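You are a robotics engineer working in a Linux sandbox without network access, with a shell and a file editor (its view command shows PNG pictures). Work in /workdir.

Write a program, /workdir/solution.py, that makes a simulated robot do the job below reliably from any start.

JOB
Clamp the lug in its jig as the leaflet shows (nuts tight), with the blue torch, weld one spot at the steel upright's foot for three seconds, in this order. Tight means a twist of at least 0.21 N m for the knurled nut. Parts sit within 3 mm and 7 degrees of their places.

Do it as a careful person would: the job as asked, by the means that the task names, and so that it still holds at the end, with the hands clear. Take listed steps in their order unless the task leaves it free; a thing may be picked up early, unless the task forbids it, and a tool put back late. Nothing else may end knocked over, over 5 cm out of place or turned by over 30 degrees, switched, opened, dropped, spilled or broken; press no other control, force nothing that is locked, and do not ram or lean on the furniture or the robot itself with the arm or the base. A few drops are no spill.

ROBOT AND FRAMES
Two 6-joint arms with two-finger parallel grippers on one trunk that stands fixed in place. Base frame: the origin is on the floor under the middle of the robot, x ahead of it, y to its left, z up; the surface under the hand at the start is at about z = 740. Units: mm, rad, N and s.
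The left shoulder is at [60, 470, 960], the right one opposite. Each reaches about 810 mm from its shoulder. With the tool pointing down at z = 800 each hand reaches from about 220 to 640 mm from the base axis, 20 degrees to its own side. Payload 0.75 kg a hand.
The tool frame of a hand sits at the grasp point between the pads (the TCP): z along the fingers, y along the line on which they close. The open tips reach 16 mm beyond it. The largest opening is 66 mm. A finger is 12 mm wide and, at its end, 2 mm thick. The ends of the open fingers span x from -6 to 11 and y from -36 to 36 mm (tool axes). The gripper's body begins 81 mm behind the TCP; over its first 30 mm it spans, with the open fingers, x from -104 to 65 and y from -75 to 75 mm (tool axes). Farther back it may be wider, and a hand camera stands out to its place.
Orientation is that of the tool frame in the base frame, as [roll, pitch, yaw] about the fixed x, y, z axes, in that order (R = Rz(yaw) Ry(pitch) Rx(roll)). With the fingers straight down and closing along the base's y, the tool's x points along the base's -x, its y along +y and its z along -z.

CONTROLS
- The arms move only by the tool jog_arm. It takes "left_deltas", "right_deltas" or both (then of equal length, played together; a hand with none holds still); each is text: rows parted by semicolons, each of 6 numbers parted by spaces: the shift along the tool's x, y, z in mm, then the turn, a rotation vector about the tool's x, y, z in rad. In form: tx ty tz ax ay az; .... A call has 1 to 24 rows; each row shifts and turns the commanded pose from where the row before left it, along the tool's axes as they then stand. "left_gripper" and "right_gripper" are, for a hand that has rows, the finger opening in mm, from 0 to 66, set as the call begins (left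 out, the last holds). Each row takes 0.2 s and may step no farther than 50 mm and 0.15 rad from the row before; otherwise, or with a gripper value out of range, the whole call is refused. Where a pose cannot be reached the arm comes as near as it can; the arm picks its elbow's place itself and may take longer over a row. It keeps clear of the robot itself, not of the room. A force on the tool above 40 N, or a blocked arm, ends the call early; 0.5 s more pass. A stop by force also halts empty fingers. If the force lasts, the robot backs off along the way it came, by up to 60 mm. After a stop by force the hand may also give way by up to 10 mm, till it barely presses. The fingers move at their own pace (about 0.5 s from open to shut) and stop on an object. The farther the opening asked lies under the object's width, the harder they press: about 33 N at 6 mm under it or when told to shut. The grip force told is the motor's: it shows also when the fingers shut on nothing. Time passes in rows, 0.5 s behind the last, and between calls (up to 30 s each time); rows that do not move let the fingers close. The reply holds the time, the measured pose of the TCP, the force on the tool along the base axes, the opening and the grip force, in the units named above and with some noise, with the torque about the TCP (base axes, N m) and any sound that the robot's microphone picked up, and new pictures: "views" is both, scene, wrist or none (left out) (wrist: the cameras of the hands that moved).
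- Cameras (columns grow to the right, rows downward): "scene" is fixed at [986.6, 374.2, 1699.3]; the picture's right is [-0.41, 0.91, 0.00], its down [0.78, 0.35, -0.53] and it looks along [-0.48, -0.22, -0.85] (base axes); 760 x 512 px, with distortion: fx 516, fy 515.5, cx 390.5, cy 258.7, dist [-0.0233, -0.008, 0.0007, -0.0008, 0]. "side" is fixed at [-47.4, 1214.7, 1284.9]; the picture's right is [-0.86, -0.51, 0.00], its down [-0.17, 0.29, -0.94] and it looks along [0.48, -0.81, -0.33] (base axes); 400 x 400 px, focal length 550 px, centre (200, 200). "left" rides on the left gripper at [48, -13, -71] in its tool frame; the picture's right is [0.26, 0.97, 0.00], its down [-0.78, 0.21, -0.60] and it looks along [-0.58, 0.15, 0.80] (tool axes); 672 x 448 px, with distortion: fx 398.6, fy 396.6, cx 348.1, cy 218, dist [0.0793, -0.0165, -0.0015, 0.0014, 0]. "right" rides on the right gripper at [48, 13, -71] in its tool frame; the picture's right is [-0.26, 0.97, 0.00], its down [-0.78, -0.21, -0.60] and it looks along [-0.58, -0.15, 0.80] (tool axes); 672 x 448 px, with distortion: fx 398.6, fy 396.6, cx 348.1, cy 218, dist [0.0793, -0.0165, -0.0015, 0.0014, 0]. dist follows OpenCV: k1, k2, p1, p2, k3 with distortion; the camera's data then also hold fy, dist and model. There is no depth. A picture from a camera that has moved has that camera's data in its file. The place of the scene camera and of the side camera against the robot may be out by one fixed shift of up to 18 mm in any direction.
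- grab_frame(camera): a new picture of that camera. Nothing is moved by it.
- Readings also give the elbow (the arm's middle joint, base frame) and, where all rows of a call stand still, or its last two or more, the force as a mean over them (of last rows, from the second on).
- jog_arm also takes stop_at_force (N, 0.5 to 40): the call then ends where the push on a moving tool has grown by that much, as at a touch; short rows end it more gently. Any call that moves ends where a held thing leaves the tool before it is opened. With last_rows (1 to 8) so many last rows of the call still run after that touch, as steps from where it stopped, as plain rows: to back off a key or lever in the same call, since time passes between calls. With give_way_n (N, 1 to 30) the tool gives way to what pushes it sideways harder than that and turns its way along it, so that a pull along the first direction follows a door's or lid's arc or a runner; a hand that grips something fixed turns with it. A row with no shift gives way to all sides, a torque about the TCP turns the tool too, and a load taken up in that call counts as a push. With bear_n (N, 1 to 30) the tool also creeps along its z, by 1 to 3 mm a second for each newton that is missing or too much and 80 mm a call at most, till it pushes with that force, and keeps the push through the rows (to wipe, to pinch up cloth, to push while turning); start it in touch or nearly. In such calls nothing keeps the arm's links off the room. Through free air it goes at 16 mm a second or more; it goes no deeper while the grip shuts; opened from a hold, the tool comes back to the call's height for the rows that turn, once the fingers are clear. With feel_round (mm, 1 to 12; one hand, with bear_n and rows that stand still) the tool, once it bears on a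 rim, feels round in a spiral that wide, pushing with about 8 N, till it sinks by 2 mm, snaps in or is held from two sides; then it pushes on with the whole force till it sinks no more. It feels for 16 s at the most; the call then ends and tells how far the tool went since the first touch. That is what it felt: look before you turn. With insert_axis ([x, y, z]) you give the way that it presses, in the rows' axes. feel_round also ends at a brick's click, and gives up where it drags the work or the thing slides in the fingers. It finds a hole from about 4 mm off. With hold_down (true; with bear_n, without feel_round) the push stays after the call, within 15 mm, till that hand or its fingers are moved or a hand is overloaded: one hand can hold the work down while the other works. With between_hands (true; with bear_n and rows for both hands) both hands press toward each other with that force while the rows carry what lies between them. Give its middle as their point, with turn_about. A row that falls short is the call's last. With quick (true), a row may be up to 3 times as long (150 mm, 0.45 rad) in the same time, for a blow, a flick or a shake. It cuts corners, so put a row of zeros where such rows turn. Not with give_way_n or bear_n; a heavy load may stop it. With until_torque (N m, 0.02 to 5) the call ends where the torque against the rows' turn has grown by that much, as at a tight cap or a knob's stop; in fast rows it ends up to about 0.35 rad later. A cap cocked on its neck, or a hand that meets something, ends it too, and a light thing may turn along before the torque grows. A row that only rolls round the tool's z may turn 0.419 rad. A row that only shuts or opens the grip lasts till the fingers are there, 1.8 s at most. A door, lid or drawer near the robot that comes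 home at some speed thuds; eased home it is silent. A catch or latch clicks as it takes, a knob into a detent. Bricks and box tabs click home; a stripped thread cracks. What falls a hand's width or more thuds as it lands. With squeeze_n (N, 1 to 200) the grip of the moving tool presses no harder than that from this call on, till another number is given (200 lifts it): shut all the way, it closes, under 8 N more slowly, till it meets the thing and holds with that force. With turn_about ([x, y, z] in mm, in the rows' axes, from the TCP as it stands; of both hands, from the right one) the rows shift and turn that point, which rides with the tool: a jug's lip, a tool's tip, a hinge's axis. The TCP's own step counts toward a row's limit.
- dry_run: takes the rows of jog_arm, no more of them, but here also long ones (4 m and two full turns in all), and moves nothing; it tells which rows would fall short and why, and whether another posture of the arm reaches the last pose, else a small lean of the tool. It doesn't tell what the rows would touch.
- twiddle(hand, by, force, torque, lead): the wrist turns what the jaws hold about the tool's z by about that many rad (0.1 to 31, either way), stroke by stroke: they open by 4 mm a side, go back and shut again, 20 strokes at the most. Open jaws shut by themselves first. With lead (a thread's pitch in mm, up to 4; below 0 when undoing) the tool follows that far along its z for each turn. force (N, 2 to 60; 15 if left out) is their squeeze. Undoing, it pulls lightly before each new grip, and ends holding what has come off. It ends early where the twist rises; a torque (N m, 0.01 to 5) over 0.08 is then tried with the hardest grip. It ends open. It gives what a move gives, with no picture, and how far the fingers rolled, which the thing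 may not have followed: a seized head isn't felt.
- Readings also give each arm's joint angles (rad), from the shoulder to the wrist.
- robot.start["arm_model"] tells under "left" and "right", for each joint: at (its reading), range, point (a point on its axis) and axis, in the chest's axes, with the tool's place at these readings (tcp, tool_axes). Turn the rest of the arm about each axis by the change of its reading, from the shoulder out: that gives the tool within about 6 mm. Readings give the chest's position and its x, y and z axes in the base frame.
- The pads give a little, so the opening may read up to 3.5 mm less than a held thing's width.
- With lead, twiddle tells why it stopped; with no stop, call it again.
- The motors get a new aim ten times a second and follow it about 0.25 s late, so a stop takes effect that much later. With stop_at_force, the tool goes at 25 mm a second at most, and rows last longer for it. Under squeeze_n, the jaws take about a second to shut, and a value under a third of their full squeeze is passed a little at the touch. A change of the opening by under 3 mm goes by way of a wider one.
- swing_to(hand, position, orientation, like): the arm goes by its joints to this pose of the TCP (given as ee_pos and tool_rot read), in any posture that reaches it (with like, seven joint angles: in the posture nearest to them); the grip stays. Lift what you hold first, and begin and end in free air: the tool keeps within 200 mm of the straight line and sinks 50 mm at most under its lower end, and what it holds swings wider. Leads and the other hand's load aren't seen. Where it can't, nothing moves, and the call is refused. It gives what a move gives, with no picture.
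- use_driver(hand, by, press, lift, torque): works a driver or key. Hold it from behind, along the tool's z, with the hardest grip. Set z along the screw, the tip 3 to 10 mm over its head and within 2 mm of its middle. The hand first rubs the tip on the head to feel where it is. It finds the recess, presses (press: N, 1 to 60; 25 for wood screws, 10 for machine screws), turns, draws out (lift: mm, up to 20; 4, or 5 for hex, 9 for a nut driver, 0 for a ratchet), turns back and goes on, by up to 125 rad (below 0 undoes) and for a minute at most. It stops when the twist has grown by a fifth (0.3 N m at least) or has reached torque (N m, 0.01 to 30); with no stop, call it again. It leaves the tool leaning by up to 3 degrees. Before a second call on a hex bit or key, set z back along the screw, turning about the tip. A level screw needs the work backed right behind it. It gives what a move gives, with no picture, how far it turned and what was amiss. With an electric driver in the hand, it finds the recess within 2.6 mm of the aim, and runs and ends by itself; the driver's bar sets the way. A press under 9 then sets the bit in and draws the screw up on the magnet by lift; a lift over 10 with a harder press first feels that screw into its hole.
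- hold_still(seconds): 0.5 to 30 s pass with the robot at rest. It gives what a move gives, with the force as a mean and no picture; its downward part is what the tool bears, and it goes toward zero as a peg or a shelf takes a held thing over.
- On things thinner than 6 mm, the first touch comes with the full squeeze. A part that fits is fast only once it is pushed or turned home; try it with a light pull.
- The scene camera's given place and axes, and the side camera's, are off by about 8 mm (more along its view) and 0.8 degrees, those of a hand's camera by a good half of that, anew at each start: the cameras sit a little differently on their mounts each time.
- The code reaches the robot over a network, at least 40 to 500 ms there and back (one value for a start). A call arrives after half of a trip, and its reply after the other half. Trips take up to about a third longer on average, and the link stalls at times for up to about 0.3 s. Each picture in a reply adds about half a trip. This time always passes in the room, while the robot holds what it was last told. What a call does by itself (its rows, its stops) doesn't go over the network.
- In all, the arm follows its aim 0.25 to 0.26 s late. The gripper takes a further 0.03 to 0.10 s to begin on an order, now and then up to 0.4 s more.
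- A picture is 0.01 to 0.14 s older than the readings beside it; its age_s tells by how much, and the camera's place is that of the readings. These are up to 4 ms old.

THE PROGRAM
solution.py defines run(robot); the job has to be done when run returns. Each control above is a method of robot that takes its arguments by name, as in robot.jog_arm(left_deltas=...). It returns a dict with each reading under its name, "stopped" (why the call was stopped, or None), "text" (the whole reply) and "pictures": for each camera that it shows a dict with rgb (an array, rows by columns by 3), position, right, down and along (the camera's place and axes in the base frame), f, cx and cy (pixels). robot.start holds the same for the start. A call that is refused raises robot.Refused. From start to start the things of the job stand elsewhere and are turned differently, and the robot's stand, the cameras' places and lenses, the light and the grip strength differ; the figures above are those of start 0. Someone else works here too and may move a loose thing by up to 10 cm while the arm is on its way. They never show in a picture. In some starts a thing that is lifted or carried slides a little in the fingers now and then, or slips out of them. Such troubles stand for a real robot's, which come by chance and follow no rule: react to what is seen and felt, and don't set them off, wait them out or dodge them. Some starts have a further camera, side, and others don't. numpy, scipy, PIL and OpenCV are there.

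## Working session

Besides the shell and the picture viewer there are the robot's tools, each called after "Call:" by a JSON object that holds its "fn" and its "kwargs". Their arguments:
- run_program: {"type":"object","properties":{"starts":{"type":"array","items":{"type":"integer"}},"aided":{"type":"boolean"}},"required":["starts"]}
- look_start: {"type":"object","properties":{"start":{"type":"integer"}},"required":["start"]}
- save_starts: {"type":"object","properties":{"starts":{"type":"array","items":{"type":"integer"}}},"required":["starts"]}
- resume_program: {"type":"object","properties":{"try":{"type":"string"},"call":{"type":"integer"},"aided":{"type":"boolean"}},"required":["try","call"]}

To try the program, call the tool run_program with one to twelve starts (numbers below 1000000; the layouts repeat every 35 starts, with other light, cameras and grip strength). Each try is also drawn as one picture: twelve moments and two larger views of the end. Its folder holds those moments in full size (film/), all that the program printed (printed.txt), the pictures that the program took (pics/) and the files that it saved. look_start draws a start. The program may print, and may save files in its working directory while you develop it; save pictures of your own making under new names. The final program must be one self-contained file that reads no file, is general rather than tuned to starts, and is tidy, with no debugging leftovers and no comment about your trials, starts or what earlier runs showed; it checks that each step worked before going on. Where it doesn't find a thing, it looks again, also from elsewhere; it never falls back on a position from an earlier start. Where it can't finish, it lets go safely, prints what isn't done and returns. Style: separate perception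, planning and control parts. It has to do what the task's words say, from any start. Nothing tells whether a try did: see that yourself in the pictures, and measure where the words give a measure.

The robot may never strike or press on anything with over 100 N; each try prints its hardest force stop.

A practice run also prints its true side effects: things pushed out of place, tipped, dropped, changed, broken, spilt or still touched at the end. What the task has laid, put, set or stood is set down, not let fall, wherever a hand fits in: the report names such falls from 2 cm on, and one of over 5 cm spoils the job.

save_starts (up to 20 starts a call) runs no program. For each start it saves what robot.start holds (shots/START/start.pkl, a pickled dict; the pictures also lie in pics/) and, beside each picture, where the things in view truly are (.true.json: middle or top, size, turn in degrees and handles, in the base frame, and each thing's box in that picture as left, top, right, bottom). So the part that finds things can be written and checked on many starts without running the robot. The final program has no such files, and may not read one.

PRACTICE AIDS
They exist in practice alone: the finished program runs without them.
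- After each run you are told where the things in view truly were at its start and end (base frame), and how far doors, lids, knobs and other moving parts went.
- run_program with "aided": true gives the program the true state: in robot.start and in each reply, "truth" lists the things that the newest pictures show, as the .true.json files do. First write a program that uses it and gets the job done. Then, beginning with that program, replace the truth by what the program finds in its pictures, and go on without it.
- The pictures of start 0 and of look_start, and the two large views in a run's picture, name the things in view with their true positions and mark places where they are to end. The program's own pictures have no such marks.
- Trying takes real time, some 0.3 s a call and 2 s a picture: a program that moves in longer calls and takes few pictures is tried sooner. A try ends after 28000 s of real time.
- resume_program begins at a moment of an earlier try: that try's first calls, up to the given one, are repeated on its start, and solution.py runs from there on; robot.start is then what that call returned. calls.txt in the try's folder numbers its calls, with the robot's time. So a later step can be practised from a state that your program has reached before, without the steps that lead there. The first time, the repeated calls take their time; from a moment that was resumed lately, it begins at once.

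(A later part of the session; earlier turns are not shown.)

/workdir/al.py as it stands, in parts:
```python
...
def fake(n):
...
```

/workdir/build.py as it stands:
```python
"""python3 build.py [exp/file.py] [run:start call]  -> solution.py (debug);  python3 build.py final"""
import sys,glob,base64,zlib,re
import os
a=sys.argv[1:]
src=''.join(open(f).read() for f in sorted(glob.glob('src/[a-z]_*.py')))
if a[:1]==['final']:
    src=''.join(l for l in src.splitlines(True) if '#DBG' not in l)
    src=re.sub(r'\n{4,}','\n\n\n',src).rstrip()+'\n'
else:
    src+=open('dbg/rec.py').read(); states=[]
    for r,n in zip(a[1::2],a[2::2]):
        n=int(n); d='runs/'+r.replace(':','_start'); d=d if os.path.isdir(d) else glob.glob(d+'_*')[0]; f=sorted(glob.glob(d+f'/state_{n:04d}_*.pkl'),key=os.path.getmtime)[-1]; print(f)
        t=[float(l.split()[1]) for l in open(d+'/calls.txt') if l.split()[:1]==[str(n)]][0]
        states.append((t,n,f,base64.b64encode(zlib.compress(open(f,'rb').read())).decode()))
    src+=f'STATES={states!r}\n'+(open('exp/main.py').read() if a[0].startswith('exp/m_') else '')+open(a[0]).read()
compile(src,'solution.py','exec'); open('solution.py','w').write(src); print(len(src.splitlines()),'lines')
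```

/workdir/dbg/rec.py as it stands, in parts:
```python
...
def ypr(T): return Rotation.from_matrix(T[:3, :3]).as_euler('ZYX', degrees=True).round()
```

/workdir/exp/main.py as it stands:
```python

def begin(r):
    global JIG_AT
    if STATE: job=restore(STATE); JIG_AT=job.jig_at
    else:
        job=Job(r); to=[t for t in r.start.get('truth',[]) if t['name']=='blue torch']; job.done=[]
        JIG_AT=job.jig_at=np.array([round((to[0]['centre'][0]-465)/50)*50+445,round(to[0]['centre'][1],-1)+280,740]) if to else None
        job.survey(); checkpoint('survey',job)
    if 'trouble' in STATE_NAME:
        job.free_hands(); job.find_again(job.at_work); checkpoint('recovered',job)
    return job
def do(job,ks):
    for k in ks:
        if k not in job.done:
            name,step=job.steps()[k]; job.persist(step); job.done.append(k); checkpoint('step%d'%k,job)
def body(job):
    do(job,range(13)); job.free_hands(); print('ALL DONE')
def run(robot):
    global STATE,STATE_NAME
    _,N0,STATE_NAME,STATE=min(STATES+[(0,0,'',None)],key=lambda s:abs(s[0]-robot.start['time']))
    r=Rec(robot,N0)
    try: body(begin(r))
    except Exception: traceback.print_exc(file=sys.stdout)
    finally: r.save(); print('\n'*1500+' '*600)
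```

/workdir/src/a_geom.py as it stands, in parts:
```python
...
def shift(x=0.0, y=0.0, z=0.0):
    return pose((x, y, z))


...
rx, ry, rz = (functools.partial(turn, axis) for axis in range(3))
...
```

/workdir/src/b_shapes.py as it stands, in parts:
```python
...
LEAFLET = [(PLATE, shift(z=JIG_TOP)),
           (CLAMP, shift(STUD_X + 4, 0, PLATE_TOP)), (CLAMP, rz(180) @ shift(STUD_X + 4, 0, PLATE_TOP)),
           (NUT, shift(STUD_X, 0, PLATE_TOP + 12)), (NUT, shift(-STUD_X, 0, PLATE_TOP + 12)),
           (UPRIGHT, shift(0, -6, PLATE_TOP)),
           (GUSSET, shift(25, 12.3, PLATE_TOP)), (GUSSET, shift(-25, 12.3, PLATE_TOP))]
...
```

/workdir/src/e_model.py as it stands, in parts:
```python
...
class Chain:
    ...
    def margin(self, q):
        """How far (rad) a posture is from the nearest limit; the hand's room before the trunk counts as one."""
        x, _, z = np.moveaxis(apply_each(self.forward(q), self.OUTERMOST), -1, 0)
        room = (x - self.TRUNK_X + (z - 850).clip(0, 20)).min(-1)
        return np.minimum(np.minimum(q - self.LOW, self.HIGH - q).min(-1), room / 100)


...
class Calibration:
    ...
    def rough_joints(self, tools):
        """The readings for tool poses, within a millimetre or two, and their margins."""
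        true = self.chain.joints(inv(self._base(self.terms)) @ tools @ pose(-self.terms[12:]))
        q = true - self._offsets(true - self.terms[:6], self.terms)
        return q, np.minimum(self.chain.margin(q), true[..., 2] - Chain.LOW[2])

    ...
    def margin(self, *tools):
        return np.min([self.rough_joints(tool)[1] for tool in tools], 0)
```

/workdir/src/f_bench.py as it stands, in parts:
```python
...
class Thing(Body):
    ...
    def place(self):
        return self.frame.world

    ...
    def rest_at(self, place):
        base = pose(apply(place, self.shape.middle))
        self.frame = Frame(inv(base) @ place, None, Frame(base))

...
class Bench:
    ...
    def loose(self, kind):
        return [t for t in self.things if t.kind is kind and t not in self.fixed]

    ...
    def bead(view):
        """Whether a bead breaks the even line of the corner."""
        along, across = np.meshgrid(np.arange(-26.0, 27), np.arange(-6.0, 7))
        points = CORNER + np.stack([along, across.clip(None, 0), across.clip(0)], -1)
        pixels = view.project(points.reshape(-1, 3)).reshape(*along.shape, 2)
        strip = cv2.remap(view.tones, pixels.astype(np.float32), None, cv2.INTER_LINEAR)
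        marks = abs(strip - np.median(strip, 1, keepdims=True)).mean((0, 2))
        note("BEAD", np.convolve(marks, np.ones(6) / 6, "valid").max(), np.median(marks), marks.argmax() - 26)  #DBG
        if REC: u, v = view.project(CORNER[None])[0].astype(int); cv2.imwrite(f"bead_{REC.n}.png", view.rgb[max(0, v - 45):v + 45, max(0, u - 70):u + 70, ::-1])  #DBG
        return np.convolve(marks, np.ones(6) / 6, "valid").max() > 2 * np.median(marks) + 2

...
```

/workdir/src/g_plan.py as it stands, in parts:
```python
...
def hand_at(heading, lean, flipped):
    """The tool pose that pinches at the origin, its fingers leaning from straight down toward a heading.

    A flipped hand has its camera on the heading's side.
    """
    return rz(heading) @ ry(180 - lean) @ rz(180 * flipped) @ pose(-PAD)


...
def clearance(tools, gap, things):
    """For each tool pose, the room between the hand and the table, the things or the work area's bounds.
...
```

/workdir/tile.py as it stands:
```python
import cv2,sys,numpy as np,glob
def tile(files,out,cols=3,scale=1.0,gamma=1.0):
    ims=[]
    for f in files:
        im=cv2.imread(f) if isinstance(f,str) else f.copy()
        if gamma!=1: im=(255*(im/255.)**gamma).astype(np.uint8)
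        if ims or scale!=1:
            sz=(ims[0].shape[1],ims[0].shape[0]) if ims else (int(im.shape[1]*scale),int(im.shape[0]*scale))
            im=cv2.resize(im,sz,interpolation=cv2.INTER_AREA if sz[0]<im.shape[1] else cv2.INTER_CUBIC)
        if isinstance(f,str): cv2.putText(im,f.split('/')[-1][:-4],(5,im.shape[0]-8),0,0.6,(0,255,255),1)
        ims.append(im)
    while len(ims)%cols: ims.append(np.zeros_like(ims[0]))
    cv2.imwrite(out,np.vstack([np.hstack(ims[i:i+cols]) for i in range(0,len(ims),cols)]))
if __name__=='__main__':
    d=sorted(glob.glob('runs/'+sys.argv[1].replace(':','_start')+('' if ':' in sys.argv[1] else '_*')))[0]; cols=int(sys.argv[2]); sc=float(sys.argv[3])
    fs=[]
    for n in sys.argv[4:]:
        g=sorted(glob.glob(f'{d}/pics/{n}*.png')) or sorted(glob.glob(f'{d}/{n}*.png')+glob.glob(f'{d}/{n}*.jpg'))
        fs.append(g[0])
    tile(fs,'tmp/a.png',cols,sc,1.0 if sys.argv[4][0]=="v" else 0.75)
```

```bash
cd /workdir; sed -i 's/2 \* np.median(marks) + 2/2 * np.median(marks) + 3/' src/f_bench.py; cat tmp/plan.py; time N='[19]' python3 - < tmp/plan.py
```

```text
from al import *
import os
for n in eval(os.environ.get('N','range(35)')):
    b,P,J=fake(n); t0=time.time(); out=[]
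    for kind,seat in LEAFLET:
        try:
            for att in range(4):
                m=P.next_move(b.loose(kind),seat,0); T=m.goal@m.grasp; h=''
                if m.final:
                    m.arm.held=m.thing; h='' if P.viewpoint(P.arms[m.arm is P.arms[0]],m.arm,[T,shift(z=kind.entry+25)@T,backed(T,35)],66,Thing(kind,Frame(shift(z=kind.entry)@m.goal)),T[:3,1]) is not None else '?'; m.arm.held=None
                out.append('%s%s%s%.0f%s:%.2f%s%s'%(kind.name[0],kind.pinches.index(m.pinch) or '' if m.pinch else '',m.arm.hand[0].upper(),np.degrees(np.arccos(np.clip(-T[2,2],-1,1))),'f' if T[2,0]>0.01 else '',min(.99,m.arm.calibration.margin(T,m.thing.place@m.grasp)),h,' ' if m.final else ">" if m.pinch else "~")); m.thing.rest_at(m.goal)
                if m.final: b.fixed.append(m.thing); break
            if kind is NUT: a,g=P.strokes(m.thing); out.append('(%s%.0f/%d) '%(a.hand[0].upper(),np.degrees(np.arccos(np.clip(-g[0][2,2],-1,1))),6*len(g)-6))
        except Trouble as e: out.append('FAIL-'+kind.name+' ')
    try: m,s=P.weld(b.loose(TORCH)[0]); out.append('w%.2f'%m.cost)
    except Trouble: out.append('FAIL-weld')
    print(n,J[:2],''.join(out).replace(':0.',':'),'%.0fs'%(time.time()-t0),flush=True)Traceback (most recent call last):
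  File "<stdin>", line 10, in <module>
TypeError: Planner.viewpoint() takes 5 positional arguments but 7 were given

real	0m1.805s
user	0m2.085s
sys	0m0.127s
```

```bash
cd /workdir; sed -i 's/backed(T,35)\],66,Thing(kind,Frame(shift(z=kind.entry)@m.goal)),T\[:3,1\])/backed(T,35)],Thing(kind,Frame(shift(z=kind.entry)@m.goal)))/' tmp/plan.py; (N='range(0,18)' python3 - < tmp/plan.py > tmp/p1.txt &  N='range(18,35)' python3 - < tmp/plan.py > tmp/p2.txt; wait); cat tmp/p1.txt tmp/p2.txt | grep -E "FAIL|~|\?|^19|^21|^4 "; cat > tmp/x.py <<'E'
from al import *
b,P,J=fake(19)
for t in b.things: print(t.kind.name, (t.place[:3,3]+J).round(), ypr(t.place))
E
python3 - < tmp/x.py
```

```text
Still running in the background as job /tmp/bash_jobs.1000/348d0a148d51 (pid 9091).
```

```bash
cd /workdir; cat tmp/p1.txt tmp/p2.txt
```

```text
0 [495.  20.] pL35f:27 c2L35f:15 cL28f:38 nR41f:19 (L41/84) nR28f:41 (L0/150) uL28f:31 gL20f:15 gL10f:25 w0.27 23s
1 [495. -30.] pL45f:11 cL10f:36>c2R35f:19 c4L20:20 nR35f:28 (R35/84) nR35f:37 (R0/150) uL45f:19 gL35:09 gL28:23 w0.55 23s
2 [445. -80.] pL20f:40>pR20f:30 cL20f:34>cR28f:35 cL28f:12 nR28f:37 (R10/144) nR35f:39 (R0/150) uL28f:29>uR35f:33 gL28f:42>gL49f:20 gL28f:30>gL41f:31 w0.84 35s
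3 [495. -30.] pL45f:11 cL20f:32>c2R35f:19 cL28f:21>cR28f:28 nR35f:28 (R35/84) nR35f:37 (R0/150) uL10:33>uR35f:32 gL20f:31>gL49f:16 gL20f:42>gL41f:31 w0.55 28s
4 [495. -30.] pL45f:11 c4L10:21>c2R35f:19 c4L41f:09 nR35f:28 (R35/84) nR35f:37 (R0/150) uL45f:13 gL49f:34>gL49f:16 gL28:19 w0.55 28s
5 [495. -30.] pL45f:11 cL28f:26>c2R35f:19 cL28f:16 nR35f:28 (R35/84) nR35f:37 (R0/150) uL49f:19 gL41:14 gL28:25 w0.55 18s
6 [495.  20.] pL35f:27 c2L35f:15 cL28f:42 nR41f:19 (L41/84) nR28f:41 (L0/150) uL28:16 gL20f:32>gL41f:27 gL10:54>gL35f:41 w0.27 24s
7 [495. -30.] pL45f:11 c2R35f:19 c2L41f:15>cR28f:26 nR35f:28 (R35/84) nR35f:37 (R0/150) uL0:48>uR35f:38 gL0:45>gL49f:16 gL0:39>gL41f:31 w0.55 29s
8 [445. -80.] pL20f:32>pR20f:32 c4R28f:30 c3L28:16 nR28f:37 (R10/144) nR35f:35 (R0/150) uL55f:04 gL35f:34>gL49f:20 gL45f:33>gL41f:31 w0.84 43s
9 [545.  20.] pL41f:17 cL20f:42>c2L55:04 cL20f:27 nL45f:12 (L45/54) nR28f:31 (L20/144) uL55f:27 gL20f:33>gL49f:08 gL20f:15 w0.46 37s
10 [495. -30.] pL45f:11 cL0:33>c2R35f:19 c2L41f:15>cL28f:26 nR35f:28 (R35/84) nR35f:37 (R0/150) uL55f:19 gL20f:25>gL49f:16 gL10:45>gL41f:31 w0.55 47s
11 [495. -30.] pL20f:30>pR35f:20 cL20f:32>c2R35f:19 cL28f:25>cR28f:24 nR35f:28 (R35/84) nR35f:36 (R0/150) uL55f:19 gL28f:30>gL49f:16 gL28f:21>gL41f:31 w0.55 70s
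12 [545.  20.] pL41f:17 cL20f:31>c2L55:04 cL28f:33 nR55:06 (L45/54) nR28f:34 (L20/144) uL49f:18 gL28f:32>gL49f:08 gL20f:30>gL41f:27 w0.46 57s
13 [445. -80.] pL20f:52>pR20f:24 cR28f:35 c1L41f:19>cR20f:35 nR28f:31 (R10/144) nR35f:32 (R0/150) uL55f:04 gL35:12 gL20:12 w0.84 29s
14 [545.  20.] pL41f:17 cL20f:31>c2L55:04 cL20f:22 nL45f:11 (L45/54) nR28f:34 (L20/144) uL49f:13 gL20f:31>gL49f:08 gL28f:19 w0.46 26s
15 [445. -30.] pL20f:12 c2R35f:08 cL10:26 nR28f:36 (R35/126) nR35f:37 (L0/144) uL49f:27 gL20:09 gL20f:34>gL35f:42 w0.36 19s
16 [445. -80.] pL20f:34>pR20f:31 c1R28f:25 cL41f:12~cL28f:12 nR28f:37 (R10/144) nR35f:47 (R0/150) uL20f:27>uR35f:31 gL20f:33>gL49f:20 gL20f:42>gL41f:31 w0.84 43s
18 [495. -30.] pL45f:11 c2R35f:19 cL28f:26 nR35f:28 (R35/84) nR20f:43 (R0/150) uL55f:12 gL20:41>gL49f:16 gL20:37>gL41f:31 w0.55 31s
19 [545. -80.] pL20f:27>pR20f:17 c2R35:19 cL28f:30>cR28f:20 nR41f:26 (R41/84) nR35f:30 (R0/150) uL28f:31>uR35f:35 FAIL-gusset gL28f:34>gL62:01 w1.28 95s
20 [445.  20.] pL35f:36 c1L35f:26 cL20f:37 nR35f:30 (L28/108) nR28f:36 (L0/144) uL49f:33 gL35f:31>gL35f:41 gL45f:34>gL35f:32 w0.26 22s
21 [445.  20.] pL35f:36 c1L35f:26 c4L45:06 nR35f:30 (L28/108) nR28f:36 (L0/144) uL20f:40 gL20f:34 gL20f:47 w0.26 19s
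22 [445.  20.] pL35f:36 c1L20f:15 cL20f:37 nR35f:30 (L28/108) nR28f:36 (L0/144) uL20f:35 gL49f:31>gL35f:41 gL20f:32>gL35f:41 w0.26 26s
23 [445.  20.] pL35f:26 c1L28f:23 cL10f:14 nR35f:30 (L28/108) nR28f:36 (L0/144) uL35f:45 gL28f:39 gL10f:40 w0.26 18s
24 [445. -30.] pL35f:20 c2L41f:11 c4L35f:14 nR28f:36 (R35/126) nR35f:37 (L0/144) uL49f:29 gL28:10 gL20f:29>gL35f:42 w0.36 30s
25 [445.  20.] pL35f:36 c1L35f:26 cL20f:37 nL35f:26 (L28/108) nR28f:36 (L0/144) uL28f:32 gL20:09 gL10f:41>gL35f:41 w0.26 24s
26 [495. -30.] pL45f:11 cL20f:33>c2R35f:19 cL20f:17 nR35f:28 (R35/84) nR10f:28 (R0/150) uL49f:17 gL28f:32>gL49f:16 gL20f:36>gL41f:31 w0.55 34s
27 [495. -30.] pL45f:11 c2R45:07 cL20f:22 nR35f:28 (R35/84) nR35f:37 (R0/150) uL49f:19 gL35f:11 gL20f:18 w0.55 17s
28 [495.  20.] pL20:18 cL20f:32>c2L35f:15 cL28f:30 nL35f:16 (L41/84) nR28f:35 (L0/150) uL35f:36 gL28f:38>gL41f:27 gL20f:31>gL35f:41 w0.27 56s
29 [545.  20.] pL41f:17 c2L49:02 cL28f:29 nR55:06 (L45/54) nR28f:31 (L20/144) uL0:41>uL49f:27 gL20f:29>gL49f:08 gL0:33>gL41f:27 w0.46 39s
30 [495. -30.] pL45f:11 cL20f:30>c2R35f:19 cL28f:19 nR35f:28 (R35/84) nR35f:37 (R0/150) uL49f:18 gL28f:34>gL49f:16 gL20f:35>gL41f:31 w0.55 36s
31 [445. -80.] pL20f:42>pR20f:35 cL20f:34>cR28f:31 c1L41f:25>cR20f:36 nR28f:37 (R10/144) nR35f:47 (R0/150) uL20f:27>uR35f:33 gL45f:31>gL49f:20 gL20:12 w0.84 48s
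32 [545.  20.] pL41f:17 cL20f:37>c2L55:04 cL41f:06~cL28f:26>cL28f:31 nR55:06 (L45/54) nR28f:34 (L20/144) uL35f:06 gL10:36>gL49f:08 gL10:39>gL41f:27 w0.46 54s
```

```bash
cd /workdir; cat > tmp/x.py <<'E'
from al import *
b,P,J=fake(19)
for kind,seat in LEAFLET[:6]:
    t=b.loose(kind)[0]; t.rest_at(seat); b.fixed.append(t)
for seat in (LEAFLET[6][1],LEAFLET[7][1]):
  for (py,pz) in ((-3,16),(-7,24),(-9,30)):
    for arm in P.arms:
      for cant in (0,4,8,12,16):
        bestv=(-9,)
        for lean in range(-90,91,3):
          for fl in (0,1):
            T=seat@ry(-cant)@shift(0,py,pz)@rz(90)@hand_at(0,lean,fl)
            m=arm.calibration.margin(T,shift(z=20)@T)
            if m>bestv[0]:
                c=min(clearance(T,6,b.fixed),clearance(T,14,b.fixed))
                if c>0: bestv=(round(float(m),2),lean,fl,round(float(c),1),arm.calibration.rough_joints(T)[0].round(2))
        if bestv[0]>-0.15: print(seat[0,3],pz,arm.hand,cant,bestv)
E
python3 - < tmp/x.py
```

```text
25.0 16 left 16 (-0.09, -51, 0, 6.6, array([-0.67,  1.53,  0.25, -0.82,  0.75, -1.66]))
25.0 24 left 16 (-0.07, -54, 0, 2.7, array([-0.67,  1.51,  0.28, -0.92,  0.74, -1.58]))
25.0 30 left 16 (-0.06, -54, 0, 0.7, array([-0.67,  1.5 ,  0.3 , -0.91,  0.74, -1.59]))
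25.0 30 right 0 (0.15, 27, 1, 0.7, array([0.52, 1.29, 0.47, 0.44, 1.17, 1.96]))
25.0 30 right 4 (0.21, 24, 1, 0.6, array([0.55, 1.23, 0.58, 0.36, 1.08, 1.97]))
25.0 30 right 8 (0.28, 24, 1, 0.6, array([0.57, 1.16, 0.71, 0.35, 0.95, 1.95]))
25.0 30 right 12 (0.33, 24, 1, 0.6, array([0.58, 1.11, 0.83, 0.33, 0.82, 1.93]))
25.0 30 right 16 (0.37, 24, 1, 0.1, array([0.6 , 1.07, 0.93, 0.31, 0.71, 1.92]))
-25.0 16 left 0 (0.01, -63, 1, 7.8, array([-0.65,  1.43,  0.54, -1.29,  0.83,  1.7 ]))
-25.0 16 left 4 (0.05, -51, 0, 6.6, array([-0.69,  1.39,  0.52, -0.94,  0.78, -1.69]))
-25.0 16 left 8 (0.09, -48, 0, 6.5, array([-0.71,  1.35,  0.58, -0.86,  0.72, -1.7 ]))
-25.0 16 left 12 (0.13, -54, 1, 7.4, array([-0.71,  1.31,  0.7 , -1.13,  0.63,  1.76]))
-25.0 16 left 16 (0.16, -45, 0, 6.4, array([-0.75,  1.28,  0.71, -0.8 ,  0.56, -1.64]))
-25.0 16 right 12 (0.16, -6, 1, 0.2, array([ 0.79,  1.28,  0.48, -0.23,  1.32,  2.43]))
-25.0 16 right 16 (0.36, 6, 1, 0.4, array([ 0.76,  1.08,  0.9 , -0.14,  0.9 ,  2.39]))
-25.0 24 left 0 (0.01, -57, 0, 2.8, array([-0.67,  1.43,  0.47, -1.09,  0.84, -1.63]))
-25.0 24 left 4 (0.06, -60, 1, 3.6, array([-0.68,  1.38,  0.58, -1.22,  0.77,  1.7 ]))
-25.0 24 left 8 (0.1, -51, 0, 2.6, array([-0.71,  1.34,  0.6 , -0.95,  0.71, -1.62]))
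-25.0 24 left 12 (0.14, -54, 1, 3.4, array([-0.72,  1.3 ,  0.69, -1.11,  0.63,  1.72]))
-25.0 24 left 16 (0.17, -45, 0, 2.4, array([-0.76,  1.27,  0.7 , -0.78,  0.57, -1.67]))
-25.0 24 right 12 (0.0, -9, 0, 0.5, array([ 0.81,  1.34,  0.34, -0.26,  1.44, -0.71]))
-25.0 24 right 16 (0.36, 3, 1, 0.1, array([ 0.77,  1.08,  0.87, -0.19,  0.97,  2.42]))
-25.0 30 left 0 (0.02, -63, 1, 1.8, array([-0.66,  1.42,  0.51, -1.26,  0.83,  1.65]))
-25.0 30 left 4 (0.07, -57, 0, 0.8, array([-0.68,  1.37,  0.57, -1.12,  0.77, -1.54]))
-25.0 30 left 8 (0.11, -57, 1, 1.5, array([-0.7 ,  1.33,  0.64, -1.15,  0.71,  1.7 ]))
-25.0 30 left 12 (0.15, -54, 1, 1.4, array([-0.72,  1.29,  0.69, -1.09,  0.64,  1.71]))
-25.0 30 left 16 (0.18, -45, 0, 0.4, array([-0.76,  1.26,  0.7 , -0.77,  0.57, -1.69]))
-25.0 30 right 0 (0.36, 27, 1, 0.7, array([0.57, 1.08, 0.89, 0.49, 0.96, 1.9 ]))
-25.0 30 right 4 (0.42, 33, 1, 0.7, array([0.55, 1.02, 1.06, 0.65, 0.8 , 1.7 ]))
-25.0 30 right 8 (0.46, 33, 1, 1.1, array([0.57, 0.98, 1.13, 0.66, 0.7 , 1.65]))
-25.0 30 right 12 (0.47, 21, 1, 0.2, array([0.65, 0.97, 1.08, 0.26, 0.71, 2.02]))
-25.0 30 right 16 (0.47, 15, 1, 2.0, array([0.7 , 0.97, 1.08, 0.04, 0.71, 2.21]))
```

```bash
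cd /workdir; sleep 20; pgrep -f "python3 -" ; python3 build.py exp/main.py
```

```text
2295 lines
```

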